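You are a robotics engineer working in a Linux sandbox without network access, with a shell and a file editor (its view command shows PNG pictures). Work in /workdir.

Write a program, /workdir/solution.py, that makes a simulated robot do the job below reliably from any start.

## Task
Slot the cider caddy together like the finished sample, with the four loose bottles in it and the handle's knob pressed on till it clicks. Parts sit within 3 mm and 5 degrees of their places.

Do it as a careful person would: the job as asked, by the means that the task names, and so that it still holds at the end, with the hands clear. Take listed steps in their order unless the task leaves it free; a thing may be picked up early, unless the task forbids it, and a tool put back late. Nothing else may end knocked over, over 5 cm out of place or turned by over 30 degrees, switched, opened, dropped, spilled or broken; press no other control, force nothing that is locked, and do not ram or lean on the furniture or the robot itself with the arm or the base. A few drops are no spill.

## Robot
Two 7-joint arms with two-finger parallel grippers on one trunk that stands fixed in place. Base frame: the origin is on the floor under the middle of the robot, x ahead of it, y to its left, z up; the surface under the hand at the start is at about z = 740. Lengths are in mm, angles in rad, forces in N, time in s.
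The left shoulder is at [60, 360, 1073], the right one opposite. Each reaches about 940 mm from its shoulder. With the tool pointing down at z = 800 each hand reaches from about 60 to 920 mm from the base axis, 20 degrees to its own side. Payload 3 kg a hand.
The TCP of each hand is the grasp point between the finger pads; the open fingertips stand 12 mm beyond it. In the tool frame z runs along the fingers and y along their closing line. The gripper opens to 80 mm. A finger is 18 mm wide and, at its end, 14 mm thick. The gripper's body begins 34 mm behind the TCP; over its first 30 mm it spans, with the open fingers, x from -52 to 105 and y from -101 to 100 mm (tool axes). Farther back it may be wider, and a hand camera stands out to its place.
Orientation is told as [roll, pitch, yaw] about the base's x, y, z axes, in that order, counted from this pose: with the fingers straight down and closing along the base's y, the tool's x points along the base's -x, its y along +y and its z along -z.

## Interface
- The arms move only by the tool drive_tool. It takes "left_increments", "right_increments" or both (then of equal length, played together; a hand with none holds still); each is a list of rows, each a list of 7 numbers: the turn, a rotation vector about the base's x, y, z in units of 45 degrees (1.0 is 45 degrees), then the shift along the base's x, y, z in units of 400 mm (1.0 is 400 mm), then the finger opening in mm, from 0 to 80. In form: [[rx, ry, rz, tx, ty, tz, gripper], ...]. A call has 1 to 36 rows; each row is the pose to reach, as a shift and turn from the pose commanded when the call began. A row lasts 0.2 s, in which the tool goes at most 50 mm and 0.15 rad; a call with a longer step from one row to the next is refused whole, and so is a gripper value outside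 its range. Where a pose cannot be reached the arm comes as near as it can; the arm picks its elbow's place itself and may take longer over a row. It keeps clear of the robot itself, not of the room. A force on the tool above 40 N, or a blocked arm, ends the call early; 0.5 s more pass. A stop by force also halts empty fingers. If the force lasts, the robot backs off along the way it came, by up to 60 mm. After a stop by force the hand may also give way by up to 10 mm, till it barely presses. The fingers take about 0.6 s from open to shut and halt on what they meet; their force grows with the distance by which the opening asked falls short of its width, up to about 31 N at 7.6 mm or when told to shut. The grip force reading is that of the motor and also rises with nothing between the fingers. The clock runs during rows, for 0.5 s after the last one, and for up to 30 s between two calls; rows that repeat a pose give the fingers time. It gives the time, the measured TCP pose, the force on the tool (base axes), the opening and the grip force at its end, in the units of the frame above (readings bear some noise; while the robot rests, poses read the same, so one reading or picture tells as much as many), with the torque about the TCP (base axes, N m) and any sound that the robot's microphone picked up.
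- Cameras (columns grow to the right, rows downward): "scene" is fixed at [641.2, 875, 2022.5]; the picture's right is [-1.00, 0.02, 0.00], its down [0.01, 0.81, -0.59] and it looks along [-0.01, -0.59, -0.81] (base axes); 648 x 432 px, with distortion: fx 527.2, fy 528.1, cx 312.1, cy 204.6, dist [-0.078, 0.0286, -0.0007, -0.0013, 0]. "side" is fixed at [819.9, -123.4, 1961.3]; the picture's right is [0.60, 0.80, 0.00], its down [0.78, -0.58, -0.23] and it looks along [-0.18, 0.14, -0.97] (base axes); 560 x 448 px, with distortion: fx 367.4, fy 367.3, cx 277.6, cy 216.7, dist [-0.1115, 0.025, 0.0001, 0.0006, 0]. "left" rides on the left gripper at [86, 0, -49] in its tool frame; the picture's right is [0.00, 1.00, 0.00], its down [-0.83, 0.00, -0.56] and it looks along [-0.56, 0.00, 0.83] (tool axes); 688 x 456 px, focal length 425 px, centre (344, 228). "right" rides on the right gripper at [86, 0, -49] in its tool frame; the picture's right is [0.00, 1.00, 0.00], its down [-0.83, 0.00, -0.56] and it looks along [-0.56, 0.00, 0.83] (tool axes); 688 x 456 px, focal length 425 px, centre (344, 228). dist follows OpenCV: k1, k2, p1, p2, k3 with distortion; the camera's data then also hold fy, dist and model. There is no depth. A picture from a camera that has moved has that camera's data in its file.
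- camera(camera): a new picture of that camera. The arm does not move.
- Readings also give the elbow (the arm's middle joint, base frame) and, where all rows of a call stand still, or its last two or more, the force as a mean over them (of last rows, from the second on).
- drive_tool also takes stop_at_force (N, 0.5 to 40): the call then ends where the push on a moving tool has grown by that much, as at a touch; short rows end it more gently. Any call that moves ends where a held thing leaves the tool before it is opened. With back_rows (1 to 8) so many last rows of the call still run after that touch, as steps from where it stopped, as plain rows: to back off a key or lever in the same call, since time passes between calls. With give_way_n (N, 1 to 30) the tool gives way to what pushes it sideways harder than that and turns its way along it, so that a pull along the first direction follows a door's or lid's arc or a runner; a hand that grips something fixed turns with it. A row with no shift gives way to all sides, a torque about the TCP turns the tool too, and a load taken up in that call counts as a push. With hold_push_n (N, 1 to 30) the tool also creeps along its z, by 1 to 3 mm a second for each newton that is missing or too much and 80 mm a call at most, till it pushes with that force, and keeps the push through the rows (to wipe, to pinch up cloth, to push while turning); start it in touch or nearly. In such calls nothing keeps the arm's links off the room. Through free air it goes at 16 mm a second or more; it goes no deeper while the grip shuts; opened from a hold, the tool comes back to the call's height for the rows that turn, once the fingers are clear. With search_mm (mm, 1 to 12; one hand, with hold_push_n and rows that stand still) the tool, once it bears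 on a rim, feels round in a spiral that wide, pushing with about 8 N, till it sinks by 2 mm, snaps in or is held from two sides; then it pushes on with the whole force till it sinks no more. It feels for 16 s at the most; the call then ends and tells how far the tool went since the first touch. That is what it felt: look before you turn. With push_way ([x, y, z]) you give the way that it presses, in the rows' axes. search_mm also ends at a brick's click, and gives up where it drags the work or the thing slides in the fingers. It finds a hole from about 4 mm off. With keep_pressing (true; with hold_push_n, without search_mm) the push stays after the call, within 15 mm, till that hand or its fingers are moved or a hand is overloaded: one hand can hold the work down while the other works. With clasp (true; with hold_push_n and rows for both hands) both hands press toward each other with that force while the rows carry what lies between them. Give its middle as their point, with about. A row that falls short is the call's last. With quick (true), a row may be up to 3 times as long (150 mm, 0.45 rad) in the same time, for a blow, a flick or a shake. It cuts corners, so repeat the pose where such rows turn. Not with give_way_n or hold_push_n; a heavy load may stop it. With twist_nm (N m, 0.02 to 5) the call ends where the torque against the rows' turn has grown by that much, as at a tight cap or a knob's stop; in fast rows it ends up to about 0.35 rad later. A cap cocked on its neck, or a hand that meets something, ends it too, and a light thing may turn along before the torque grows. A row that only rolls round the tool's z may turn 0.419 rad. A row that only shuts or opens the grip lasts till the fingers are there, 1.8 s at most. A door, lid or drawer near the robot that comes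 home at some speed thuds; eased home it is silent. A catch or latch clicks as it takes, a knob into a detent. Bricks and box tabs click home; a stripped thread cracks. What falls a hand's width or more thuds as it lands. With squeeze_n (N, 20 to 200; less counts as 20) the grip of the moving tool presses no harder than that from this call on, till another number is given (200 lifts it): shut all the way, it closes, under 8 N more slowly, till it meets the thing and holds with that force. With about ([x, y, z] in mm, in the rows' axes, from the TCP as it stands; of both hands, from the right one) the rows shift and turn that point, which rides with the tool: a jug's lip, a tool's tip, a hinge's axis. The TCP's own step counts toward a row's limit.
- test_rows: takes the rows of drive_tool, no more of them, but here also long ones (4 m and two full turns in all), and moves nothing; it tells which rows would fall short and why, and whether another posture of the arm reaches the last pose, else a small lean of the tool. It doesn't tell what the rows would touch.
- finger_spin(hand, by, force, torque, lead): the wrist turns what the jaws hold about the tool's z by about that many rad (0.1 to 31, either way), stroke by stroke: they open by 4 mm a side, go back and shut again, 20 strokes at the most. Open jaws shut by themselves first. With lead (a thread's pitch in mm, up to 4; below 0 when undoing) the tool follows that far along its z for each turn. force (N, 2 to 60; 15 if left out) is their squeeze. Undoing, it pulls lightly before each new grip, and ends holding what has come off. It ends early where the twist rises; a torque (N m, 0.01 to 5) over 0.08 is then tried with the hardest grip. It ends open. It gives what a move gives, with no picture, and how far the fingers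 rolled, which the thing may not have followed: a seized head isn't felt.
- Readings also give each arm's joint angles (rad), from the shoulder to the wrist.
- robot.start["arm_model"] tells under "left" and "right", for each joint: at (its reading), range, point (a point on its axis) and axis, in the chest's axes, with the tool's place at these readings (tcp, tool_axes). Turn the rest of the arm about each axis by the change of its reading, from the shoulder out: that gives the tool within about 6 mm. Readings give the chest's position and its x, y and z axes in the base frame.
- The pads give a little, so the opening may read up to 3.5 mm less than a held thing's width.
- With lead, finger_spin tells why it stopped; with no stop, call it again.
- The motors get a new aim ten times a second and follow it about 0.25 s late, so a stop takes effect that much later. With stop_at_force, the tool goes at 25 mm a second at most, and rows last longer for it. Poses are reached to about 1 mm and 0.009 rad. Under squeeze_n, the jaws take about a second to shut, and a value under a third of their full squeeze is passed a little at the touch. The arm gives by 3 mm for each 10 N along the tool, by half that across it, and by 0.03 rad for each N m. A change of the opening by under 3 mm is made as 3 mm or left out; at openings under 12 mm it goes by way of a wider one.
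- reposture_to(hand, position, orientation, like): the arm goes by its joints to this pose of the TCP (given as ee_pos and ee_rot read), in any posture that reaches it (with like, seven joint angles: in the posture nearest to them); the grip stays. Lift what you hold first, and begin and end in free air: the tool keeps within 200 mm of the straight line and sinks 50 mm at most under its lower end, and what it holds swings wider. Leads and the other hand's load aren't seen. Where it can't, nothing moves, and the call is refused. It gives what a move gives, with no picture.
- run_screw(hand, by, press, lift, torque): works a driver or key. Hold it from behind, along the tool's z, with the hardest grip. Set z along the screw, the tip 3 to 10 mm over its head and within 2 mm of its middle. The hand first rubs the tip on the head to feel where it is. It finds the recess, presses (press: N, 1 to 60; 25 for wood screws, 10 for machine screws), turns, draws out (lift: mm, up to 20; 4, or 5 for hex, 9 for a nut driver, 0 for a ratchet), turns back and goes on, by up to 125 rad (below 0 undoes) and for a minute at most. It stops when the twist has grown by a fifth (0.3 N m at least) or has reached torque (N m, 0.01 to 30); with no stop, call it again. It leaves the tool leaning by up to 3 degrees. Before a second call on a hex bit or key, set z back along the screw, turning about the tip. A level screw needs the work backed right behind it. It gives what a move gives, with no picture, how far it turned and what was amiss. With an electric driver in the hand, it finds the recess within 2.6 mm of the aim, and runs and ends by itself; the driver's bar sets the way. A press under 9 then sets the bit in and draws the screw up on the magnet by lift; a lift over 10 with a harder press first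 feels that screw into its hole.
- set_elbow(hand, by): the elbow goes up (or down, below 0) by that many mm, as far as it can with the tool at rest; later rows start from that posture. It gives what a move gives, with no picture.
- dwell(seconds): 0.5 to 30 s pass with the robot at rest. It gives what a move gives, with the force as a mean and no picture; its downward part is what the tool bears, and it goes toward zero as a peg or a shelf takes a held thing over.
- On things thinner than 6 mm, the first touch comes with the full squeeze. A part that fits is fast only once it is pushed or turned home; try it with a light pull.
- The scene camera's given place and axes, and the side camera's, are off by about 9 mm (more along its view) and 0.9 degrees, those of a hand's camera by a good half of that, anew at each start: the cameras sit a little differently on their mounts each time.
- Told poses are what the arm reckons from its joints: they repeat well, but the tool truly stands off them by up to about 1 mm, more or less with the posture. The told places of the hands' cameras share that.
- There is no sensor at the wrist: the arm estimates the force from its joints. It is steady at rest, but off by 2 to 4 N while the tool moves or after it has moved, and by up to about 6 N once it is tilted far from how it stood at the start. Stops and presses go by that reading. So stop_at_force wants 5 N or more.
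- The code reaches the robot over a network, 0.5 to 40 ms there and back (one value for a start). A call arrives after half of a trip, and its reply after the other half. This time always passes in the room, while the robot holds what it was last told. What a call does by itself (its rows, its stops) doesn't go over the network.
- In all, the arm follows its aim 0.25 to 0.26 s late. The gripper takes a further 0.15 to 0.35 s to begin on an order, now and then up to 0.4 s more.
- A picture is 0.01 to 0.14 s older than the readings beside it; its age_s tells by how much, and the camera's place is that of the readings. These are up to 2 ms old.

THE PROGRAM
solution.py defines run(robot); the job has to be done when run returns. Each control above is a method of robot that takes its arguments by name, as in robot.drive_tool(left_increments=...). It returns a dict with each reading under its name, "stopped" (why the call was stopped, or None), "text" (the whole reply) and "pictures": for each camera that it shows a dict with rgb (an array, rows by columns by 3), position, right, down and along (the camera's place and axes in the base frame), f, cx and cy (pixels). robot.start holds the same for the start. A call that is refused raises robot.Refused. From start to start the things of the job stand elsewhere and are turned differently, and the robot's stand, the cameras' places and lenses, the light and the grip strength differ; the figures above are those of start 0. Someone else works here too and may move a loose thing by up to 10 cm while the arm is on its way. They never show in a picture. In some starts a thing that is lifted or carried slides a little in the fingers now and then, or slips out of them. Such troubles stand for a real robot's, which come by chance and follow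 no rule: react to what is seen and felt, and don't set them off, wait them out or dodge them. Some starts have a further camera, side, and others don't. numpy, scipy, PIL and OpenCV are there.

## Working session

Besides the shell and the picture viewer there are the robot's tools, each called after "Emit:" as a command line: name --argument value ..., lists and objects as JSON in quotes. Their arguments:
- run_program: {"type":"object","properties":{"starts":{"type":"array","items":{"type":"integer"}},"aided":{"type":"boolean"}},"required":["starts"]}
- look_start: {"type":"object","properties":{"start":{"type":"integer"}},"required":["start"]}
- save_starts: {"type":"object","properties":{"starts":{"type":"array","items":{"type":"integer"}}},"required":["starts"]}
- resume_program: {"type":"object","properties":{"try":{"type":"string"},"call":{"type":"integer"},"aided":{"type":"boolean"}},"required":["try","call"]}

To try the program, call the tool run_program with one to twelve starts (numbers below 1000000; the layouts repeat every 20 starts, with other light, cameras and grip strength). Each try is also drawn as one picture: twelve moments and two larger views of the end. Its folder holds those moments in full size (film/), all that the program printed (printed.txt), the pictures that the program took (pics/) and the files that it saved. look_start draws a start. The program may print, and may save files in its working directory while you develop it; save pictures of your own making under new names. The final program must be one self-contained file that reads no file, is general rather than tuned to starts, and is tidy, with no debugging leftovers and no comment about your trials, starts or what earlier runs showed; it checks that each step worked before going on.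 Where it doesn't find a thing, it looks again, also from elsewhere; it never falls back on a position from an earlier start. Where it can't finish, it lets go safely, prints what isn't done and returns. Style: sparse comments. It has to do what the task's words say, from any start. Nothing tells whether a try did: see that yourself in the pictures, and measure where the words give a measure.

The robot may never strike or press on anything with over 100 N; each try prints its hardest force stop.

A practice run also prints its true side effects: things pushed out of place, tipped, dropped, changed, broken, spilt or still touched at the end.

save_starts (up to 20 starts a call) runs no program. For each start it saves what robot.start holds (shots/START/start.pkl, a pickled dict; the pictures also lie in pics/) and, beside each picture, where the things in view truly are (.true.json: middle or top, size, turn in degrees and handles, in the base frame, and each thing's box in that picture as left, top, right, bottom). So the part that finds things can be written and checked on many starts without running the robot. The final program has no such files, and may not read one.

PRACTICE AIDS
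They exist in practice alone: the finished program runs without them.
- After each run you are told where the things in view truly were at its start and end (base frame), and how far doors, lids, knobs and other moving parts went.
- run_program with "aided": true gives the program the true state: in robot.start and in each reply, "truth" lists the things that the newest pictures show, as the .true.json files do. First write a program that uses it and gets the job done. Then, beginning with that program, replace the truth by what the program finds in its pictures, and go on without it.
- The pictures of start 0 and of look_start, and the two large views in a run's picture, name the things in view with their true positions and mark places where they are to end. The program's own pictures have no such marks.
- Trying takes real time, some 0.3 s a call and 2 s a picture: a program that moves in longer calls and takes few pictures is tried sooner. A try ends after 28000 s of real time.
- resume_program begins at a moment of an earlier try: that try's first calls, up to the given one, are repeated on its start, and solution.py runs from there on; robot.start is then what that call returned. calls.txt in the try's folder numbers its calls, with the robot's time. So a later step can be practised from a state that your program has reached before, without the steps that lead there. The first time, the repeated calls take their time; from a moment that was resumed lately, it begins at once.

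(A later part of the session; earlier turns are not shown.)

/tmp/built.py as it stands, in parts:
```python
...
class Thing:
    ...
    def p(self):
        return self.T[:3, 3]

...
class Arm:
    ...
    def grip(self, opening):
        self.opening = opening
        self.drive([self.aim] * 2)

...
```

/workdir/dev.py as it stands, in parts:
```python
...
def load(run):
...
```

```bash
cd /workdir && sed -n 1,290p src/h_job.py
```

```text
# ---------------------------------------------------------------- handling

ON_TABLE = spread(8, 0.6, 0.5, 5)
IN_HAND = np.r_[5, 0.5, 5, rad([0.9, 5, 0.7])]
PLAY = {FLOOR: FIXED, END: np.r_[0.6, 0.6, 0.3, rad([1.2, 0.2, 0.5])], HANDLE: spread(0.6, 0.3, 2.5), KNOB: spread(0.8, 0.5, 2.5),
        BOTTLE: spread(1, 0.08, 0.15), **dict.fromkeys((RAIL, LOWER, UPPER, PEG), spread(0.8, 0.5, 0.3))}
NEAR, FAR = (8, 5, 3, 2), (30, 20, 12, 7, 4, 2)


def laid(shape, T, height=0.0):
    return shifted(T, Z * (height - apply(T, shape.points)[:, 2].min()))


def lies(shape):
    """The ways in which a part may come to rest, the likeliest first."""
    flat = spin(X, 90)
    turns = {FLOOR: [at()], HANDLE: [spin(X, 92)], BOTTLE: [at(), flat], KNOB: [at(), flat, spin(X, 180)],
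             PEG: [at(), flat, spin(Y, 90), spin(X, 180)]}.get(shape, [at(), flat])
    return [laid(shape, shifted(T, -apply(T, shape.middle))) for T in turns]


def shows(quality, thing):
    return merit(quality, [thing]) > (0.33 if thing.shape is BOTTLE else 0.48)


def may_be_there(quality, thing):
    """Whether a thing shows, as far as it is not hidden."""
    share, count = quality[thing]
    return shows(quality, thing) or share * count + 6 > 0.65 * count


class Handler(Planner):
    def park(self, *arms):
        for arm in arms:
            try:
                arm.park()
            except NoWay:
                arm.other.park()
                arm.park()

    def spot_check(self, thing, views):
        """Refits a resting thing; it is lost if it does not show there."""
        before = thing.T
        for reaches in (NEAR, FAR):
            quality = fit({thing: spread(0.3, 0.4)}, views, self.things, reaches, [([thing], pose(thing.middle), ON_TABLE)])
            note("spot", thing.name, quality[thing], step_between(before, thing.T))
            if shows(quality, thing):
                return gap(before, nearest_twin(thing.shape, thing.T, before))
            thing.T = before
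        raise Lost(thing)

    def take_hold(self, plan):
        """Looks at the thing from above, goes down and shuts the fingers on it."""
        arm, thing, grasp = plan.arm, plan.thing, plan.grasp
        self.park(arm.other)
        thing.T = thing.T @ plan.taken
        arm.travel(backed(thing.T @ grasp.T, 75), grasp.opening)
        for back in (75, 40):
            if back < 75:
                arm.move(backed(thing.T @ grasp.T, back), speed=16)
            before = thing.T
            shift, degrees = self.spot_check(thing, [arm.snap()])
            thing.T = nearest_twin(thing.shape, thing.T, before)
            if shift > 10 or degrees > 12:
                raise Trouble(f"the {thing.name} had moved")
        tool = thing.T @ grasp.T
        arm.settle(backed(tool, 24))
        if arm.feel((tool - arm.T)[:3, 3], 7):
            raise Lost(thing)
        arm.grip(0)
        note("grip", thing.name, arm.width, step_between(tool, arm.T))
        if not -4.5 < arm.width - grasp.width < 1.5:
            arm.grip(grasp.opening)
            raise Lost(thing)
        pad = inv(arm.T) @ tool @ at(z=PAD)
        squared = pose(pad[:3, 3] * [1, 0, 1], swing(pad[:3, 1], Y) @ pad[:3, :3])
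        arm.take(thing, squared @ at(z=-PAD) @ inv(grasp.T), grasp)

    def pick(self, plan):
        self.take_hold(plan)
        plan.arm.move(shifted(plan.arm.T, 40 * Z), speed=10)

    def watch(self, arm, views, extra=None, caddy=True, play=IN_HAND):
        """Refits the caddy and what the arm holds, trusting this arm's own camera for where they are."""
        members = self.caddy() if caddy else []
        level = at(*self.floor.p[:2], TABLE, heading(self.floor.T)) @ inv(self.floor.T)
        for thing in members:
            thing.T = level @ thing.T
        free = {t: PLAY[t.shape] for t in members if t.shape is not BOTTLE}
        frame = list(free)
        free.update(extra or {})
        slack = {v: spread(0.25, 0.04) if v.mount is arm.mount else spread(1.2, 0.2) for v in views}
        groups = [(members, self.floor.T, spread(5, 0.15, 0.6, 2))]
        if arm.held:
            free[arm.held] = FIXED
            groups.append(([arm.held], arm.T @ at(z=PAD), play))
        before = {t: t.T for t in [*members, *free]}
        for reaches, swung in [(NEAR, 0), (FAR, 0)] + [(FAR, a) for a in (15, -15, 35, -35) if arm.held]:
            if arm.held:
                arm.held.T = arm.T @ at(z=PAD) @ spin(Y, swung) @ at(z=-PAD) @ arm.hold
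            quality = fit(free, views, self.things, reaches, groups, slack=slack)
            note("watch", "%.2f" % merit(quality, frame), *[f"{t.name} {quality[t][0]:.2f}/{quality[t][1]} {np.round(step_between(before[t], t.T) * [1, 1, 1, 57, 57, 57], 1)}" for t in [*members[:1], arm.held, *(extra or ())] if t])
            found = not members or merit(quality, frame) > 0.5
            if found and (not arm.held or may_be_there(quality, arm.held)):
                if arm.held:
                    arm.hold = inv(arm.T) @ arm.held.T
                return quality
            for thing, T in before.items():
                thing.T = T
        raise Trouble(f"the {arm.held.name} does not show in the hand") if found else Lost(self.floor)

    def let_go(self, arm):
        arm.release()
        arm.move(shifted(arm.T, 40 * Z), speed=8)

    def send_watcher(self, arm, goal, tools):
        """Brings the other hand's camera to where it sees the held part and its goal, clear of these poses of the hand."""
        focus = [arm.held, Thing(arm.held.shape, goal)]
        try:
            self.approach(arm.other, focus, 190 + 0.8 * arm.held.shape.radius, facing=arm.T[:3, 1],
                          keep_off=list(zip(tools, arm.chain.solve(tools)[0])))
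        except NoWay:
            note("no watcher")

    def set_down(self, arm, goal):
        """Stands what the arm holds on the table."""
        thing = arm.held
        arm.travel(shifted(goal @ inv(arm.hold), 25 * Z))
        self.send_watcher(arm, goal, self.going(goal @ inv(arm.hold), UP))
        self.watch(arm, [arm.snap(), arm.other.snap()], caddy=False)
        arm.settle(shifted(goal @ inv(arm.hold), 8 * Z))
        if not arm.feel(-16 * Z, 6, 1.5):
            note("no touch")
        self.let_go(arm)
        thing.T = shifted(goal, (thing.p - goal[:3, 3]) * [1, 1, 0])
        self.spot_check(thing, [arm.snap(), arm.other.snap()])

    def shift(self, thing, keep_clear=(), onward=None):
        """Moves a thing out of the way of the work or, with onward (a plan), to where that plan's hand can take it."""
        others = [t for t in self.things if t is not thing]
        for spot in self.spots(thing, [] if onward else [Thing(WORK, self.site), *keep_clear], onward):
            if onward and self.taking(onward.arm, onward.grasp, Thing(thing.shape, spot), others)[0] + onward.cost > 8.5:
                continue
            plan = self.plan(thing, spot, UP, limit=12)
            if plan.arm:
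                note("shift", thing.name, spot[:3, 3], heading(spot), plan.arm.side, plan.cost)
                self.pick(plan)
                self.set_down(plan.arm, spot @ plan.put)
                return True
        return False

    def clear(self, parts, but=None):
        """Moves one of the small things that stand among these parts; returns whether it did."""
        return any(self.shift(t, parts) for t in self.small() if t is not but and any(between(part, t, 10) < 10 for part in parts))

    def slide(self, stand, goal):
        """Draws the holder or the rest along the table."""
        riders, by = self.riders(stand), goal[:3, 3] - stand.p
        if self.clear([Thing(t.shape, shifted(t.T, by)) for t in [stand] + riders]):
            return False
        plan = self.plan(stand, goal, [], riders, limit=14)
        note("slide", stand.name, by, plan.cost)
        if plan.arm:
            self.take_hold(plan)
            start, plan.arm.held = plan.arm.T[:3, 3], None
            plan.arm.feel((goal[:3, 3] - stand.p) * [1, 1, 0], 12, 2)
            self.slide_by(stand, plan.arm.T[:3, 3] - start)
            self.let_go(plan.arm)
            for thing in [stand] + riders:
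                self.spot_check(thing, [plan.arm.snap()])
        return True

    def look_about(self, point):
        """Pictures from several sides of the table round a point."""
        patch = [Thing(PATCH, at(*point[:2], TABLE + 15))]
        views = []
        for arm in sorted(self.arms, key=lambda arm: -arm.sign * point[1]):
            self.park(arm.other)
            for _ in range(3 - len(views)):
                try:
                    views.append(self.glance(arm, patch, 370, unlike=views))
                except NoWay:
                    break
            if len(views) == 3:
                break
        return views

    def relocate(self, thing):
        """Finds a thing again that was moved or has fallen; the floor is sought with all that stands on it."""
        members = self.caddy() if thing is self.floor else [thing]
        if len(members) > 1:
            templates = [Template([(t.shape, inv(thing.T) @ t.T) for t in members], 360, 20)]
        else:
            templates = [Template([(thing.shape, T)], 360, play=spread(1, 2)) for T in lies(thing.shape)]
        centre = thing.middle
        views = self.look_about(centre)
        for area in ([(c - 190, c + 190) for c in centre[:2]], ROOM):
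            if area is ROOM:
                views += self.tour(STOPS)
            share, found = self.best_match(templates, views, area, 5, members)
            note("relocate", thing.name, share, found and found[0].T)
            if share > (0.33 if thing.shape is BOTTLE else 0.48):
                for member, match in zip(members, found):
                    member.T = match.T
                return
        raise Stuck(f"the {thing.name} cannot be found")


PATCH = Shape("patch", [block(GREY, (-90, 90), (-90, 90), (0, 20))], 20)


# ---------------------------------------------------------------- the job

class Stuck(Exception):
    """The job cannot go on."""


ASIDE = [(0, 0), (0, 0), (0.8, 0), (-0.8, 0), (0, 1), (0, -1), (1.6, 0), (-1.6, 0)]


def clicked(reply):
    return any(sound in str(reply.get("heard")) for sound in ("snap", "click"))


class Job(Handler):
    def __init__(self, robot):
        super().__init__(robot)
        self.to_slide, self.laid, self.inspected, self.clicked = {}, False, 0, False

    def error(self, seat):
        """How far a part is from its place in the caddy: mm and degrees."""
        place = self.floor.T @ seat.T
        T = nearest_twin(seat.shape, seat.thing.T, place)
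        return norm(apply(T, seat.shape.middle) - apply(place, seat.shape.middle)), gap(T, place)[1]

    def inward(self, seat):
        return -unit(self.way(seat)[-1] * [1, 1, seat.shape is not END])

    def short(self, seat, thing, step=0 * Z):
        """How far a part still has to go in to get to this offset from its place."""
        return (self.goal(seat)[:3, 3] + step - thing.p) @ self.inward(seat)

    def sits(self, seat):
        shift, degrees = self.error(seat)
        if seat.shape is END and any(s.thing for s in self.seats if s.shape is PEG):
            return True
        return shift < 2.7 and degrees < 4 and (seat.shape is not KNOB or self.clicked)

    def lay_floor(self):
        """Clears a site for the work and puts the floor there."""
        if self.site is None:
            self.floor = self.loose(FLOOR)[0]
            self.site, self.to_slide = self.choose_site()
        if any(self.shift(thing) for thing in self.crowd(self.site)):
            return
        for stand, goal in self.to_slide.items():
            if norm(stand.p - goal[:3, 3]) < 6 or self.slide(stand, goal):
                del self.to_slide[stand]
            return
        plan = self.plan(self.floor, self.site, UP, limit=20)
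        if not self.stands_at(self.site):
            if not plan.arm:
                raise Stuck("no way to move the caddy's floor")
            self.pick(plan)
            return self.set_down(plan.arm, self.site @ plan.put)
        self.floor.T = nearest_twin(FLOOR, self.floor.T, self.site)
        self.laid = True

    def tool_for(self, arm, seat, twin, step):
        return shifted(self.goal(seat) @ twin, step) @ inv(arm.hold)

    def look(self, arm):
        in_cell = arm.held.shape is BOTTLE and arm.held.p[2] < TABLE + 60
        self.watch(arm, [arm.snap(), arm.other.snap()], play=IN_HAND * (0.02 if in_cell else 1))

    def watch_seat(self, arm, seat, twin):
        self.send_watcher(arm, self.goal(seat), self.going(self.tool_for(arm, seat, twin, 0 * Z), self.way(seat)))

    def line_up(self, arm, seat, twin, step):
        """Brings the held part to an offset from its place, by what both cameras have just shown."""
        for _ in range(3):
            tool = self.tool_for(arm, seat, twin, step)
            shift, degrees = gap(arm.held.T, tool @ arm.hold)
            arm.settle(tool)
            if shift < 2 and degrees < 1:
                return
            self.look(arm)
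```

```bash
cd /workdir && sed -n 290,570p src/h_job.py; cat src/z_note.py hooks.py mock.py t.py sum.sh
```

```text
    def push_home(self, arm, seat, twin, aside=0 * Z):
        """Takes the held part the last of its way; returns whether it got there."""
        if seat.shape is KNOB:
            return self.press(arm, seat, twin)
        if seat.shape is HANDLE:
            self.back_up(arm, -END_X - 6, -1, 32, self.tool_for(arm, seat, twin, 0 * Z))
        if seat.shape is END and arm.held.p[2] > TABLE + 3:
            arm.feel(-11 * Z, 6, 1.0)
            arm.settle(shifted(arm.T, 0.2 * Z))
        extra, force = {END: (2.5, 7), HANDLE: (0.0, 14)}.get(seat.shape, (1.0, 7))
        for _ in range(2):
            home = (self.tool_for(arm, seat, twin, aside) - arm.T)[:3, 3] * [1, 1, seat.shape is not END]
            stopped = arm.feel(home + extra * self.inward(seat), force, 2.5)
            self.look(arm)
            short = self.short(seat, arm.held)
            note("pushed", stopped, arm.force, arm.other.force, short)
            if not 2.2 < short < 6:
                break
        if seat.shape is HANDLE:
            self.stand_off(arm.other, -1)
            self.watch_seat(arm, seat, twin)
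        return short < 2.2

    def draw_back(self, arm, seat, step):
        """Draws the held part straight back to an offset from its place."""
        arm.feel(self.short(seat, arm.held, step) * self.inward(seat), 10)
        self.look(arm)
        if self.short(seat, arm.held, step) < -6:
            thing = arm.held
            self.let_go(arm)
            raise Lost(thing, "is stuck on its way in")

    def insert(self, arm, seat, twin):
        """Takes the held part in from its first station; where it catches, draws it back and tries a little aside."""
        station, asides = 0, list(ASIDE)
        self.look(arm)
        while asides:
            aside = self.floor.T[:3, :3] @ np.roll([*asides[0], 0], int(seat.shape in (END, HANDLE, KNOB)))
            self.line_up(arm, seat, twin, self.way(seat)[station] + aside)
            if station == len(seat.way) - 1:
                if self.push_home(arm, seat, twin, aside):
                    return
            else:
                step = self.way(seat)[station + 1]
                arm.feel((self.tool_for(arm, seat, twin, step + aside) - arm.T)[:3, 3], 7)
                self.look(arm)
                if self.short(seat, arm.held, step) < 4:
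                    station += 1
                    continue
            note("caught", station)
            asides.pop(0)
            self.draw_back(arm, seat, self.way(seat)[station])
        arm.move(self.tool_for(arm, seat, twin, self.way(seat)[0]), speed=6)
        raise Trouble(f"the {seat.shape.name} does not go in")

    def back_up(self, arm, x, side, opening, last):
        """Sets the other hand's fingers against the caddy on the handle's line, at x from this side; arm will get as far as last."""
        other, out = arm.other, side * self.floor.T[:3, 0]

        def stand(off, yaw):
            return hand_pose(apply(self.floor.T, (x, 0, HOLE_Z)) + (9.3 + off) * out, heading(self.floor.T) + yaw, 0, PAD)

        tools, their = [stand(0, yaw) for yaw in (0, 180)], (last, arm.chain.solve([last])[0][0])
        q, awkward = other.chain.solve(tools)
        yaw = 180 * np.argmin(awkward + [8 * ramp(other.apart(T, joints, opening, their=their), 40, 0) for T, joints in zip(tools, q)])
        off = next((off for off in range(12, 60, 4) if other.room(stand(off, yaw), self.caddy(), opening) > 6), 12)
        other.travel(shifted(stand(off, yaw), 45 * Z), opening)
        other.move(stand(off, yaw), speed=10)
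        self.look(arm)
        other.settle(stand(off, yaw))
        other.feel(-off * out, 10, 2)
        note("backed up", yaw, off, step_between(stand(0, yaw), other.T))

    def stand_off(self, arm, side):
        arm.move(shifted(arm.T, 12 * side * self.floor.T[:3, 0]), speed=4)
        arm.move(shifted(arm.T, 45 * Z), speed=12)

    def squeeze(self, arm, seat):
        """Brings both hands together along the handle, a little at a time, till the knob clicks or the push is too hard."""
        other, inward = arm.other, self.inward(seat)
        line, stand, idle = arm.T[:3, 3], other.T[:3, 3], (other.force - arm.force) @ inward / 2
        for _ in range(70):
            push, yielded = (other.force - arm.force) @ inward / 2 - idle, (other.T[:3, 3] - stand) @ inward
            astray = np.cross(inward, np.cross(arm.T[:3, 3] - line, inward))
            note("press", round(push, 1), round(yielded, 1), round(self.short(seat, arm.held), 1), astray, arm.force, other.force, arm.width)
            if push > 32 or self.short(seat, arm.held) < -9:
                break
            reply = arm.drive_both(shifted(arm.aim, (1.0 if yielded < 1 else 0.4) * inward - 0.5 * astray),
                                   shifted(other.aim, -np.clip(0.5 * yielded + 0.3 * (push > 2), 0, 1) * inward))
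            if clicked(reply):
                return True
        return False

    def press(self, arm, seat, twin):
        """Presses the knob on with the other hand behind the handle, then stands the ends upright; returns whether it clicked."""
        other, inward = arm.other, self.inward(seat)
        self.back_up(arm, seat.anchors[0].T[0, 3], 1, 0, self.tool_for(arm, seat, twin, 0 * Z))
        self.look(arm)
        reply = arm.drive(arm.paced([self.tool_for(arm, seat, twin, -5 * inward)], 2), stop_at_force=8)
        self.clicked = self.clicked or clicked(reply) or (self.short(seat, arm.held) < 9 and self.squeeze(arm, seat))
        arm.drive_both(arm.T, shifted(other.T, 0.5 * inward))
        self.stand_off(other, 1)
        self.watch_seat(arm, seat, twin)
        if self.clicked:
            self.look(arm)
            note("centre", self.short(seat, arm.held))
            arm.settle(shifted(arm.T, self.short(seat, arm.held) * inward))
            self.back_up(arm, END_X - 6, -1, 32, arm.T)
            self.stand_off(other, -1)
            self.watch_seat(arm, seat, twin)
        return self.clicked

    def leave(self, arm, seat):
        """Lets go of a part in its place and measures how it sits."""
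        thing = arm.held
        self.let_go(arm)
        seat.thing, thing.T = thing, self.goal(seat)
        quality = self.watch(arm, [arm.snap(), arm.other.snap()], {thing: 2 * PLAY[thing.shape]})
        if not shows(quality, thing):
            seat.thing = None
            raise Lost(thing)
        note("placed", thing.name, self.error(seat), step_between(self.floor.T @ seat.T, thing.T) * [1, 1, 1, 57, 57, 57])

    def fill(self, seat, plan):
        arm = plan.arm
        note("fill", plan.thing.name, arm.side, round(plan.cost, 1), plan.grasp.T[:3, 3], plan.grasp.T[:3, 2])
        self.pick(plan)
        arm.travel(self.tool_for(arm, seat, plan.put, self.way(seat)[0]))
        self.watch_seat(arm, seat, plan.put)
        self.insert(arm, seat, plan.put)
        self.leave(arm, seat)

    def correct(self, seat):
        """Takes hold of a part that sits askew and eases it into place."""
        seat.corrections += 1
        plan = self.plan(seat.thing, self.goal(seat), [], limit=14)
        note("correct", seat.thing.name, self.error(seat), plan.cost)
        if not plan.arm:
            return
        arm, twin = plan.arm, inv(self.goal(seat)) @ nearest_twin(seat.shape, self.goal(seat), seat.thing.T @ plan.taken)
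        self.take_hold(plan)
        thing, seat.thing = seat.thing, None
        try:
            self.send_watcher(arm, self.goal(seat), self.going(arm.T, []))
            self.look(arm)
            arm.settle(self.tool_for(arm, seat, twin, 4 * Z * (seat.shape is BOTTLE)))
            self.push_home(arm, seat, twin)
            self.leave(arm, seat)
        finally:
            if arm.held:
                self.let_go(arm)
                seat.thing = thing

    def inspect(self):
        """Measures every part of the caddy from four sides."""
        views = []
        for arm in self.arms:
            self.park(arm.other)
            for _ in range(2):
                try:
                    views.append(self.glance(arm, self.caddy(), 300, unlike=views))
                except NoWay:
                    break
        self.watch(self.right, views, {t: 2 * PLAY[t.shape] for t in self.caddy()})
        self.inspected = len(self.caddy())
        note("inspect", *[f"{s.shape.name} {self.error(s)[0]:.1f}/{self.error(s)[1]:.1f}" for s in self.seats if s.thing])

    def prepare(self, seat):
        """Makes room for the next part or brings it within better reach; returns whether anything was done."""
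        for in_hand in (False, True):
            plan = self.plan_seat(seat, self.small(), in_hand)
            if plan.arm:
                if self.clear(self.sweep(plan, self.goal(seat), self.way(seat), in_hand), plan.thing):
                    return True
                if in_hand and seat.shape in SMALL:
                    return any(self.shift(t, onward=plan) for t in self.loose(seat.shape))
        return False

    def advance(self):
        """Does the next step; returns False when none is left."""
        if not self.laid:
            self.lay_floor()
            return True
        seats = self.open_seats()
        if (not seats or seats[0].shape is HANDLE) and self.inspected != len(self.caddy()):
            self.inspect()
        for seat in self.seats:
            if seat.thing and seat.corrections < 2 and not self.sits(seat):
                self.correct(seat)
                self.inspected = 0
                return True
        for seat in seats:
            plan = self.plan_seat(seat)
            if plan.arm:
                self.fill(seat, plan)
            if plan.arm or self.prepare(seat):
                return True
        if seats:
            raise Stuck(f"no way to bring the {seats[0].shape.name} to its place")
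        return False

    def free_hands(self):
        """Puts down what the hands hold and lifts them clear."""
        for arm in self.arms:
            if arm.held:
                thing = arm.held
                things = arm.obstacles()
                for spot in self.spots(thing, [Thing(WORK, self.site)]):
                    goal = spot @ lies(thing.shape)[0]
                    twin = self.putting(arm, arm.grasp, thing.shape, goal, UP, things)[1]
                    if twin is not None:
                        self.set_down(arm, goal @ twin)
                        break
                else:
                    raise Stuck(f"no place to put the {thing.name} down")
            elif arm.T[2, 3] < TABLE + 240:
                arm.feel(50 * Z, 10, 5)

    def recover(self, missing):
        self.free_hands()
        while missing:
            self.relocate(missing[-1])
            missing.pop()

    def build(self):
        missing, troubled, setbacks = [], False, 0
        for _ in range(70):
            try:
                if troubled:
                    self.recover(missing)
                    troubled = False
                if not self.advance():
                    return
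            except Trouble as trouble:
                print(f"Setback: {trouble}")
                note("TROUBLE", trouble)
                troubled, setbacks = True, setbacks + 1
                if isinstance(trouble, Lost) and trouble.thing not in missing:
                    missing.append(trouble.thing)
                if setbacks > 12:
                    break
        raise Stuck("too many setbacks")

    def withdraw(self):
        """Lets go of what is still held, on whatever lies below, and takes both hands clear."""
        with suppress(Trouble, Stuck):
            self.free_hands()
        for arm in self.arms:
            with suppress(Trouble):
                if arm.held:
                    arm.feel(Z * (TABLE - arm.T[2, 3]), 6)
                    self.let_go(arm)
        for arm in self.arms:
            with suppress(Trouble):
                self.park(arm)

    def report(self):
        for seat in self.seats:
            if not seat.thing:
                print(f"Not done: a {seat.shape.name} is not in the caddy.")
            elif np.any(np.array(self.error(seat)) > (3, 5)):
                print(f"Not done: a {seat.shape.name} sits %.1f mm and %.1f degrees off its place." % self.error(seat))
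        print("The knob clicked home." if self.clicked else "Not done: the knob has not clicked home.")


def run(robot):
    job = Job(robot)
    try:
        job.survey()
        job.build()
    except (Trouble, Stuck) as reason:
        print(f"Cannot go on: {reason}.")
    job.withdraw()
    job.report()


def note(*words):
    with np.printoptions(precision=2, suppress=True):
        print(*[np.array(w, float) if isinstance(w, tuple) else w for w in words], flush=True, file=NOTE_FILE[0])


NOTE_FILE = [None]


import pickle as _pk, time as _time, traceback as _tb
class _Log:
    def __init__(s,r): s._r=r; s.start=r.start; s.Refused=r.Refused; s.log=[('start',{},s._slim(r.start))]; s.pics=0
    def _slim(s,o): return {k:(v if k!='pictures' else {c:{a:b for a,b in p.items() if a!='rgb'} for c,p in v.items()}) for k,v in o.items()}
    def __getattr__(s,n):
        def f(**k):
            try: o=getattr(s._r,n)(**k)
            except s.Refused as e:
                s.log.append((n,dict(k,why=str(e)),None)); raise
            s.log.append((n,k,s._slim(o)))
            if n=='camera': s.pics+=1
            elif n!='test_rows':
                ex=[(x+' '+str(o[x]))[:150] for x in o if not x.startswith(('left_','right_','chest')) and 'joints allow' not in x and x not in('stopped','text','time_s','truth','pictures','arm_model') and 'changed by as much' not in str(o[x])]
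                if ex: note('  REPLY',len(s.log)-1,ex)
            return o
        return f
_SH={s.name:s for s in (FLOOR,END,RAIL,PEG,RACK,REST,LOWER,UPPER,HOLDER,KNOB,HANDLE,BOTTLE)}
def dump(b,tag):
    r=b.left.robot;ix=lambda t:None if t is None else b.things.index(t)
    _pk.dump(([(t.name,t.T) for t in b.things],{a.side:a.mount.T for a in b.arms},b.outline),open(tag+'.pkl','wb'))
    _pk.dump(dict(calls=len(r.log)-1+_BASE[0],start={k:r.start[k] for k in('arm_model','chest position','chest axes')},site=b.site,laid=b.laid,inspected=b.inspected,
        slide=[(ix(t),T) for t,T in b.to_slide.items()],seats=[ix(s.thing) for s in b.seats],sample=[ix(t) for t in b.sample],
        arms=[(a.aim,a.opening,a.T,a.width,a.q) for a in b.arms]),open(tag+'.meta','wb'))
_BASE=[0]
def restore(robot,state):
    (th,ms,ol),meta=state;_BASE[0]=meta['calls']
    robot.start={**meta['start'],**{k:v for k,v in robot.start.items() if k!='arm_model'}}
    for h in('left','right'): robot.start.setdefault(h+'_ee_pos',[0,0,0]);robot.start.setdefault(h+'_ee_rot',[0,0,0]);robot.start.setdefault(h+'_force',[0,0,0]);robot.start.setdefault(h+'_width',0);robot.start.setdefault(h+'_joint angles',[0]*7)
    b=Job(robot);b.things+=[Thing(_SH[n],np.array(T)) for n,T in th];b.outline=np.array(ol,np.float32);b.sample=[b.things[k] for k in meta['sample']]
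    for a,(aim,op,T,w,q) in zip(b.arms,meta['arms']): a.mount.T=np.array(ms[a.side]);a.opening=op;a.aim=np.array(aim);a.T=np.array(T);a.width=w;a.q=np.array(q)
    b.floor=b.things[0];b.site=None if meta['site'] is None else np.array(meta['site']);b.laid=meta['laid'];b.inspected=meta['inspected']
    b.to_slide={b.things[k]:np.array(T) for k,T in meta['slide']}
    for s,k in zip(b.seats,meta['seats']): s.thing=None if k is None else b.things[k]
    return b
_advance=Job.advance;_STEP=[0]
def _adv(b):
    r=b.left.robot;_STEP[0]+=1
    if not (b.left.held or b.right.held): dump(b,'s%02d'%_STEP[0])
    note('--- step',_STEP[0],'call',len(r.log)-1+_BASE[0],'pic',r.pics,'cpu',round(_time.process_time()))
    return _advance(b)
Job.advance=_adv
_init=Trouble.__init__
def _tinit(s,*a):
    Exception.__init__(s,*a);note('  raise',*a,[f.name for f in _tb.extract_stack()[-7:-1]])
Trouble.__init__=_tinit
_run=run
def run(robot):
    r=_Log(robot);NOTE_FILE[0]=open('notes.txt','w')
    try: _run(r)
    except Exception: print(_tb.format_exc()[-900:])
    finally: _pk.dump(r.log,open('log.pkl','wb'))
from dev import *
import traceback
class Mock:
    class Refused(Exception): pass
    def __init__(s,st):
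        s.start=pickle.load(open(f'/workdir/shots/{st}/start.pkl','rb'));s.o={k:v for k,v in s.start.items() if k.startswith(('left','right'))};s.n=0;s.t=0;s.cmd={}
    def setT(s,h,T):
        s.o[h+'_ee_pos']=T[:3,3].copy();s.o[h+'_ee_rot']=Rotation.from_matrix(T[:3,:3]@DOWN).as_euler('xyz')
        s.o[h+'_joint angles']=getattr(s.job,h).chain.solve([T])[0][0]
    def drive_tool(s,**k):
        s.n+=1
        for h in('left','right'):
            r=k.get(h+'_increments')
            if r:
                a=getattr(s.job,h);s.t+=len(r)*.2+.5;r=r[-1];T=pose(a.aim[:3,3]+np.array(r[3:6])*400,turn(np.array(r[:3])*np.pi/4)@a.aim[:3,:3]);s.setT(h,T)
                s.o[h+'_width']=r[6] if r[6]>0 else s.job.want*(a.held is not None or a.width>0 and a.opening==0 and np.abs(r[:6]).max()<1e-6)
        return dict(s.o,stopped=None,text='click')
    def test_rows(s,**k): s.n+=1;return {'text':''}
    def set_elbow(s,**k): return dict(s.o,stopped=None,text='')
    def reposture_to(s,**k): return dict(s.o,stopped=None,text='')
class MJob(Job):
    def spot_check(s,thing,views): return 0,0
    def watch(s,*a,**k): return {t:(1,100) for t in s.things}
    def take_hold(s,plan): s.want=plan.grasp.width-1;return super().take_hold(plan)
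    def sits(s,seat): return True
def mjob(st):
    r=Mock(st);j=MJob(r);r.job=j
    th,_,ol=pickle.load(open(f'/workdir/worlds/{st}.pkl','rb'))
    j.things+=[Thing(SH[n],T) for n,T in th];j.outline=ol;j.sample=j.things[1:16]
    for a in j.arms:
        r.setT(a.side,a.home);a.read(r.o);a.aim=a.T;a.snap=(lambda a:lambda:Eye(a.T,a.mount,[]))(a)
    return j,r
def top(j,extra=(),S=.8):
    im=np.full((int(800*S),int(1400*S),3),255,np.uint8)
    px=lambda p:np.round(np.c_[(700-p[:,1])*S,(1150-p[:,0])*S]).astype(np.int32)
    cv2.polylines(im,[px(j.outline)],True,(0,0,0))
    ps=[(patch,t.shape.solids[0].colour) for t in j.things for patch in np.split(apply(t.T,t.shape.corners),t.shape.cuts)]
    for p,c in sorted(ps,key=lambda x:x[0][:,2].max()): cv2.fillPoly(im,[px(p)],PAL[min(c,5)].tolist())
    for p in extra:
        for q in px(p): cv2.circle(im,tuple(q.tolist()),1,(255,0,255),-1)
    return im
def why(e,n=3):
    tb=e.__traceback__
    while tb.tb_next: tb=tb.tb_next
    L=tb.tb_frame.f_locals
    if 'goal' not in L or not isinstance(L['self'],Arm): return
    a=L['self'];goal=L['goal'];print(a.T[:3,3],a.T[:3,2],goal[:3,3],goal[:3,2],a.chain.twist(a.T),a.chain.twist(goal))
    R=list(a.routes(goal))
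    for route in [R[1],R[len(R)//2],R[-3]][:n]:
        path=[a.T]
        for T in route: path+=a.line(path[-1],T,18,7)
        q,aw=a.chain.solve(path);print([T[:3,3].round() for T in route],''.join('.' if np.isfinite(x) else 'X' for x in aw))
        print(' '.join('%d'%a.room(T,a.obstacles(),L['width'],q=qq) for T,qq in zip(path,q)))
        print('apart',min(a.apart(T,qq,L['width']) for T,qq in zip(path,q)))
def endjob(run,st,tag='end'):
    import shutil
    th,_,ol=pickle.load(open(f'/workdir/runs/{run:03d}_start{st}/{tag}.pkl','rb'))
    j,r=mjob(st%20);del j.things[:];j.things+=[Thing(SH[n],T) for n,T in th];j.outline=ol;j.sample=j.things[1:16]
    j.floor=j.things[0];j.site=j.floor.T
    for s in j.seats:
        for t in j.loose(s.shape):
            if norm(t.middle-apply(j.floor.T@s.T,s.shape.middle))<6: s.thing=t;break
    return j,r
from mock import *
for s in map(int,sys.argv[1:]):
    j,r=mjob(s);t0=time.time()
    print('=====',s)
    try: j.build()
    except (Trouble,Stuck) as e: print("FAIL",e,[f.name for f in traceback.extract_tb(e.__traceback__)])
    print('cpu %.0f'%(time.time()-t0),'calls',r.n,'t %.0f'%r.t)
    cv2.imwrite(f'v/m{s}.png',top(j))
grep -v -E "^(grip|touch|pushed|placed|no touch|press|inspect|click|site cost|watch|spot)" | awk '/^fill/{printf "%s:%s:%s ",substr($2,1,3),substr($3=="divider"?$4:$3,1,1),($3=="divider"?$5:$4);next}/^shift/{printf "[>%s %s %.1f] ",$2,substr($(NF-1),1,1),$NF;next}/^no watcher/{printf "(nw) ";next}/^=====/{printf "\n#%s ",$2;next}{print}' | cut -c1-420
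```

```bash
cd /workdir && ls runs | tr '\n' ' '; cat dev.py; cat tr.py; grep -l "slipped\|held thing left" runs/*/notes.txt runs/*/printed.txt 2>/dev/null
```

```text
002_start0 003_start1 004_start0 005_start0 005_start1 005_start2 006_start10 006_start11 006_start3 006_start4 006_start5 006_start6 006_start7 006_start8 006_start9 007_start17 008_start12 008_start13 008_start14 008_start15 008_start16 008_start17 008_start18 008_start19 009_start0 010_start3 011_start3 012_start0 012_start13 012_start14 012_start3 013_start14 014_start13 015_start1 015_start14 016_start1 016_start14 016_start22 016_start3 016_start45 016_start66 017_start1 018_start1 019_start1 import sys,os,glob,json,pickle,time
_src=''.join(open(f).read() for f in sorted(glob.glob('/workdir/src/*.py')))
open('/tmp/built.py','w').write(_src)
exec(compile(_src,'/tmp/built.py','exec'))
np.set_printoptions(precision=2,suppress=True,linewidth=200)
CAM0=pose((86,0,-48.2),turn([-0.468,-0.468,1.5193]))
def toolof(p): return pose(p['position'],np.array([p['right'],p['down'],p['along']]).T)@inv(CAM0)
def truth_things(tr):
    out=[]
    for x in tr:
        n=x['name'];c=x['centre'];T=at(c[0],c[1],x['foot_top_z'][0],x['yaw'])
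        if n=='caddy floor': out.append(Thing(FLOOR,T))
        elif n=='caddy end': out.append(Thing(END,T))
        elif n=='caddy rail':
            out.append(Thing(RAIL,T))
            out.append(Thing(RACK,at(c[0],c[1],740,x['yaw']+(0 if c[1]>[y for y in tr if y['name']=='caddy floor'][0]['centre'][1] else 180))))
        elif n=='caddy divider': out.append(Thing(UPPER if x['tilt']>90 else LOWER,T))
        elif n=='locking peg': out.append(Thing(PEG,T))
        elif n=='pear cider bottle': out.append(Thing(BOTTLE,T))
        elif n=='handle knob': out.append(Thing(KNOB,T))
        elif n=='key holder': out.append(Thing(HOLDER,T))
        elif n=='caddy handle':
            out.append(Thing(HANDLE,at(*c,x['yaw'])@spin(X,90)@at(z=-93.5)))
            out.append(Thing(REST,at(c[0],c[1],740,x['yaw']-90)))
    return out
def truth(s): return truth_things(json.load(open(f'/workdir/shots/{s}/pics/000_scene.true.json'))['things'])
def overlay(view,things,S=2,reach=3,crop=None):
    im=cv2.resize(view.rgb[...,::-1].astype(np.uint8),None,fx=S,fy=S,interpolation=cv2.INTER_CUBIC)
    for t in things:
        e=Edges(view,t,[o for o in things if o is not t],reach)
        if not e.count: continue
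        r=e.residuals()
        for q,a,w in zip(view.project(apply(t.T,e.points)),r,e.weights):
            cv2.circle(im,tuple(int(v) for v in (q+.5)*S*4-2),4,(0,255,0) if abs(a)<1.2 and w>.1 else (0,0,255),-1,cv2.LINE_AA,2)
    return im
def tile(ims,out,cols):
    h=max(i.shape[0] for i in ims); w=max(i.shape[1] for i in ims)
    M=np.zeros((-(-len(ims)//cols)*h,cols*w,3),np.uint8)
    for k,i in enumerate(ims): M[k//cols*h:k//cols*h+i.shape[0],k%cols*w:k%cols*w+i.shape[1]]=i
    cv2.imwrite(out,M)
def faces(shape,things,views,reach=3,fold=(0,1),thr=0.12,minw=6):
    keys={};rows=[]
    lathe=isinstance(shape.solids[0],Lathe)
    def key(p,n):
        p=p.copy();n=n.copy()
        if lathe:
            r=np.hypot(*p[:2]);n=np.array([(n[:2]@p[:2])/r,0,n[2]]);p=np.array([r,0,p[2]])
        for a in fold:
            if p[a]<0: p[a]*=-1;n[a]*=-1
        n=np.round(n,2)+0.
        k=(tuple(n.tolist()),round(float(n@p)*2)/2 if np.abs(n).max()>.99 else ('z',int(p[2]//(10 if lathe else 25))*(10 if lathe else 25)))
        return keys.setdefault(k,len(keys))
    for v in views:
        for t in things:
            if t.shape is not shape: continue
            e=Edges(v,t,[o for o in things if o is not t],reach)
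            if not e.count: continue
            r=e.residuals();J=e.slopes()[0][:,:3]
            for i,k in enumerate(e.index):
                n1,n2=shape.n1[k],shape.n2[k]
                if e.weights[i]<.2: continue
                if n1@n2>.95: c=[J[i]@n1/2,J[i]@n2/2]
                else: c=J[i]@np.linalg.pinv(np.array([n1,n2]))
                rows.append((key(shape.points[k],n1),key(shape.points[k],n2),c[0],c[1],r[i],e.weights[i]))
    A=np.zeros((len(rows),len(keys)));r=np.array([x[4] for x in rows]);w0=np.array([x[5] for x in rows])
    for i,x in enumerate(rows): A[i,x[0]]+=x[2];A[i,x[1]]+=x[3]
    d=np.zeros(len(keys))
    for s in (3,2,1,.7,.5,.5):
        w=w0/(1+((r+A@d)/s)**2);H=A.T@(w[:,None]*A)+np.eye(len(keys))*.5;d=-np.linalg.solve(H,A.T@(w*r))
    sd=np.sqrt(np.diag(np.linalg.inv(H)))
    print('==',shape.name)
    for k,i in sorted(keys.items(),key=lambda x:str(x[0])):
        if abs(d[i])>thr and sd[i]<1/np.sqrt(minw): print('  ',k,'%+.2f +-%.2f'%(d[i],sd[i]*.5))
def readings(o,h): return pose(o[h+'_ee_pos'],Rotation.from_euler('xyz',o[h+'_ee_rot']).as_matrix()@DOWN)
def load(run):
    d=glob.glob(f'/workdir/runs/{run:03d}_*')[0];log=pickle.load(open(d+'/log.pkl','rb'))
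    files=[f for f in sorted(glob.glob(d+'/pics/*.png'),key=lambda f:int(os.path.basename(f).split('_')[0])) if '/000_' not in f];out=[];k=0
    for n,kw,o in log:
        if o and 'left_ee_pos' in o: last=o
        if n=='camera':
            h=kw['camera'];p=dict(o['pictures'][h]);p['rgb']=cv2.imread(files[k])[...,::-1].copy();p['file']=os.path.basename(files[k]);k+=1
            p['hand']=h;p['o']=last;p['truth']=o.get('truth');out.append(p)
    return log,out
def loads(run,start):
    d=glob.glob(f'/workdir/runs/{run:03d}_start{start}')[0];log=pickle.load(open(d+'/log.pkl','rb'))
    files=[f for f in sorted(glob.glob(d+'/pics/*.png'),key=lambda f:int(os.path.basename(f).split('_')[0])) if '/000_' not in f];out=[];k=0
    for n,kw,o in log:
        if o and 'left_ee_pos' in o: last=o
        if n=='camera':
            h=kw['camera'];p=dict(o['pictures'][h]);p['rgb']=cv2.imread(files[k])[...,::-1].copy();p['file']=os.path.basename(files[k]);k+=1
            p['hand']=h;p['o']=last;p['truth']=o.get('truth');out.append(p)
    return log,out
def survey(s):
    log,pics=loads(5 if s<3 else 6,s);m={'left':Mount(),'right':Mount()}
    return [mkview(p,m[p['hand']]) for p in pics],m,pics
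PAL=np.array([(128,128,128),(130,200,240),(255,80,0),(0,200,0),(20,40,140),(0,255,255)],np.float32)
def paint(c): return np.clip((c@PAL)/np.maximum(c.sum(2,keepdims=True),1),0,255).astype(np.uint8)
SH={s.name:s for s in (FLOOR,END,RAIL,PEG,RACK,REST,LOWER,UPPER,HOLDER,KNOB,HANDLE,BOTTLE)}
def solved(s):
    vs,m,pics=survey(s);th,ms,sl=pickle.load(open('/workdir/res.pkl','rb'))[s]
    for h in m: m[h].T=ms[h]
    for v,a in zip(vs,sl): v.slack=a
    return vs,m,[Thing(SH[n],T) for n,T in th]
def around(im,view,p,r,S):
    c=(view.project(p)*S).astype(int);im=cv2.copyMakeBorder(im,r,r,r,r,0);c=np.clip(c,0,np.array(im.shape[1::-1])-2*r)
    return im[c[1]:c[1]+2*r,c[0]:c[0]+2*r]

def mkview(p,mount):
    h=p['hand'];o='left' if h=='right' else 'right';T=readings(p['o'],h);U=readings(p['o'],o)
    v=View(p,T,mount,fingers(BLIND,T,p['o'][h+'_width'])+[Thing(PALM,U)]+fingers(FINGER,U,p['o'][o+'_width']));v.rgb=p['rgb'];v.tool=T;v.file=p['file'];return v
class End(BaseException): pass
class Replay:
    class Refused(Exception): pass
    def __init__(s,run,start,stop=None):
        s.log,pics=loads(run,start);s.pics=iter(pics);s.k=0;s.start=s.log[0][2];s.stop=stop;s.file=None
    def __getattr__(s,n):
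        def f(**kw):
            s.k+=1
            if s.k>=len(s.log) or s.k==s.stop: raise End(f'log ends at {s.k}')
            m,_,o=s.log[s.k]
            if m!=n: raise End(f'diverged at {s.k}: {n} vs {m}')
            if o is None: raise s.Refused('x')
            if n=='camera':
                p=next(s.pics);s.file=p['file'];return {'pictures':{kw['camera']:p}}
            return o
        return f
def world(run,s):
    th,ms,ol=pickle.load(open(f'/workdir/runs/{run:03d}_start{s}/world.pkl','rb'));m={h:Mount() for h in ms}
    for h in m: m[h].T=ms[h]
    log,pics=loads(run,s)
    return [mkview(p,m[p['hand']]) for p in pics],[Thing(SH[n],T) for n,T in th],m
def faces_multi(shape,data,**k):
    # merge starts by giving faces() per-view thing lists
    import types
    keys={};rows=[];lathe=shape.round;fold=k.get('fold',(0,1));bz=k.get('bz',10 if lathe else 25)
    def key(p,n):
        p=p.copy();n=n.copy()
        if lathe:
            r=np.hypot(*p[:2]);n=np.array([(n[:2]@p[:2])/r,0,n[2]]);p=np.array([r,0,p[2]])
        for a in fold:
            if p[a]<0: p[a]*=-1;n[a]*=-1
        n=np.round(n,1 if lathe else 2)+0.
        kk=(tuple(n.tolist()),round(float(n@p)*2)/2 if np.abs(n).max()>.99 and not (lathe and n[0]) else ('z',int(p[2]//bz)*bz))
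        return keys.setdefault(kk,len(keys))
    for views,things,free in data:
      for v in views:
        for t in free:
            if t.shape is not shape or not v.faces(t): continue
            e=Edges(v,t,[o for o in things if o is not t],3)
            if not e.count: continue
            r=e.residuals();J=e.slopes()[0][:,:3]
            for i,k_ in enumerate(e.index):
                n1,n2=shape.n1[k_],shape.n2[k_]
                if e.weights[i]<.2: continue
                c=[J[i]@n1/2,J[i]@n2/2] if n1@n2>.95 else J[i]@np.linalg.pinv(np.array([n1,n2]))
                rows.append((key(shape.points[k_],n1),key(shape.points[k_],n2),c[0],c[1],r[i],e.weights[i]))
    A=np.zeros((len(rows),len(keys)));r=np.array([x[4] for x in rows]);w0=np.array([x[5] for x in rows])
    for i,x in enumerate(rows): A[i,x[0]]+=x[2];A[i,x[1]]+=x[3]
    d=np.zeros(len(keys))
    for s in (3,2,1,.7,.5,.5):
        w=w0/(1+((r+A@d)/s)**2);H=A.T@(w[:,None]*A)+np.eye(len(keys))*.5;d=-np.linalg.solve(H,A.T@(w*r))
    sd=np.sqrt(np.diag(np.linalg.inv(H)))
    print('==',shape.name,'; '.join(f"{k_[0]} {k_[1]} {d[i]:+.1f}" for k_,i in sorted(keys.items(),key=lambda x:str(x[0])) if abs(d[i])>.2 and sd[i]<.3))
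# tr.py run start from to name... : truth of things at camera calls
import pickle,sys,numpy as np
log=pickle.load(open('/workdir/runs/%03d_start%s/log.pkl'%(int(sys.argv[1]),sys.argv[2]),'rb'))
last={};pic=0
for k,(n,kw,o) in enumerate(log):
    if n=='camera': pic+=1
    if not int(sys.argv[3])<=k<=int(sys.argv[4]) or not o or not o.get('truth'): continue
    row=[]
    for t in o['truth']:
        if any(w in t['name'] for w in sys.argv[5:]):
            s='%s %s y%s t%s'%(t['name'].split()[-1],' '.join('%g'%c for c in t['centre']),t['yaw'],t.get('tilt'))
            if s not in last: row.append(s);last[s]=1
    if row: print(k,'pic',pic,kw.get('camera'),'; '.join(row))
runs/015_start1/notes.txt
runs/015_start14/notes.txt
runs/016_start14/notes.txt
runs/016_start22/notes.txt
runs/016_start3/notes.txt
runs/016_start45/notes.txt
runs/011_start3/printed.txt
runs/015_start1/printed.txt
runs/015_start14/printed.txt
runs/016_start14/printed.txt
runs/016_start22/printed.txt
runs/016_start3/printed.txt
runs/016_start45/printed.txt
```

```bash
cd /workdir && cat > td.py <<'E'
# td.py rundirs : slip-out statistics
import pickle,sys,glob,numpy as np
for d in sys.argv[1:]:
    try: log=pickle.load(open(d+'/log.pkl','rb'))
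    except Exception: continue
    last=None;grip={};n=0;out=[]
    for k,(c,kw,o) in enumerate(log):
        if not o or 'left_ee_pos' not in o: continue
        for h in('left','right'):
            r=kw.get(h+'_increments') if c=='drive_tool' else None
            if r and r[-1][6]==0 and h not in grip and o[h+'_width']>3: grip[h]=(k,o['time_s'],np.array(o[h+'_ee_pos']),o[h+'_width']);n+=1
            elif h in grip and (o[h+'_width']<grip[h][3]-5 or 'held thing left' in o['text']):
                g=grip.pop(h);p=np.array(o[h+'_ee_pos']);out.append(f"  call {k} {h} pick#{n} w={g[3]} dt={o['time_s']-g[1]:.1f} moved={np.round(p-g[2])} z={p[2]-740:.0f} stopped={o['stopped']} heard={o.get('heard')}")
            elif h in grip and r and r[-1][6]>0: grip.pop(h)
        last=o
    print(d,'picks',n,'t',last and last['time_s']);print('\n'.join(out))
E
python3 td.py runs/01[0-6]*
```

```text
runs/010_start3 picks 5 t 386.7

runs/011_start3 picks 1 t 172.2
  call 101 left pick#1 w=20.0 dt=1.6 moved=[ 0.  1. 37.] z=82 stopped=stopped in row 7 (left hand): the held thing left the tool; the commanded pose is now the measured one heard=None
runs/012_start0 picks 7 t 482.0

runs/012_start13 picks 5 t 377.1

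runs/012_start14 picks 15 t 982.1

runs/012_start3 picks 6 t 453.2

runs/013_start14 picks 1 t 1064.1

runs/014_start13 picks 2 t 49.5

runs/015_start1 picks 23 t 1905.6
  call 1004 left pick#23 w=26.6 dt=154.1 moved=[138. 104. 176.] z=205 stopped=stopped in row 13 (left hand): the held thing left the tool; the commanded pose is now the measured one heard=None
runs/015_start14 picks 11 t 800.5
  call 104 right pick#1 w=26.6 dt=14.5 moved=[  14. -307.   49.] z=66 stopped=stopped in row 35 (right hand): the held thing left the tool; the commanded pose is now the measured one heard=thud
  call 314 left pick#7 w=25.2 dt=13.2 moved=[ 54. 257. 183.] z=228 stopped=stopped in row 21 (left hand): the held thing left the tool; the commanded pose is now the measured one heard=thud
runs/016_start1 picks 4 t 215.3

runs/016_start14 picks 8 t 435.0
  call 18 right pick#1 w=26.9 dt=11.8 moved=[-21.  -6. 290.] z=310 stopped=stopped in row 14 (right hand): the held thing left the tool; the commanded pose is now the measured one heard=thud, thud
runs/016_start22 picks 7 t 402.9
  call 45 right pick#2 w=25.5 dt=37.5 moved=[ 0.  0. 50.] z=96 stopped=stopped in row 11 (right hand): the held thing left the tool; the commanded pose is now the measured one heard=None
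  call 85 right pick#4 w=11.7 dt=34.3 moved=[-21.  -1. 284.] z=490 stopped=stopped in row 14 (right hand): the held thing left the tool; the commanded pose is now the measured one heard=thud
runs/016_start3 picks 8 t 439.5
  call 104 right pick#5 w=26.0 dt=1.7 moved=[ 0. -0. 38.] z=83 stopped=stopped in row 7 (right hand): the held thing left the tool; the commanded pose is now the measured one heard=None
runs/016_start45 picks 7 t 398.3
  call 42 right pick#2 w=20.0 dt=24.8 moved=[-68.   9. 290.] z=336 stopped=stopped in row 4 (right hand): the held thing left the tool; the commanded pose is now the measured one heard=thud
runs/016_start66 picks 8 t 480.2
```

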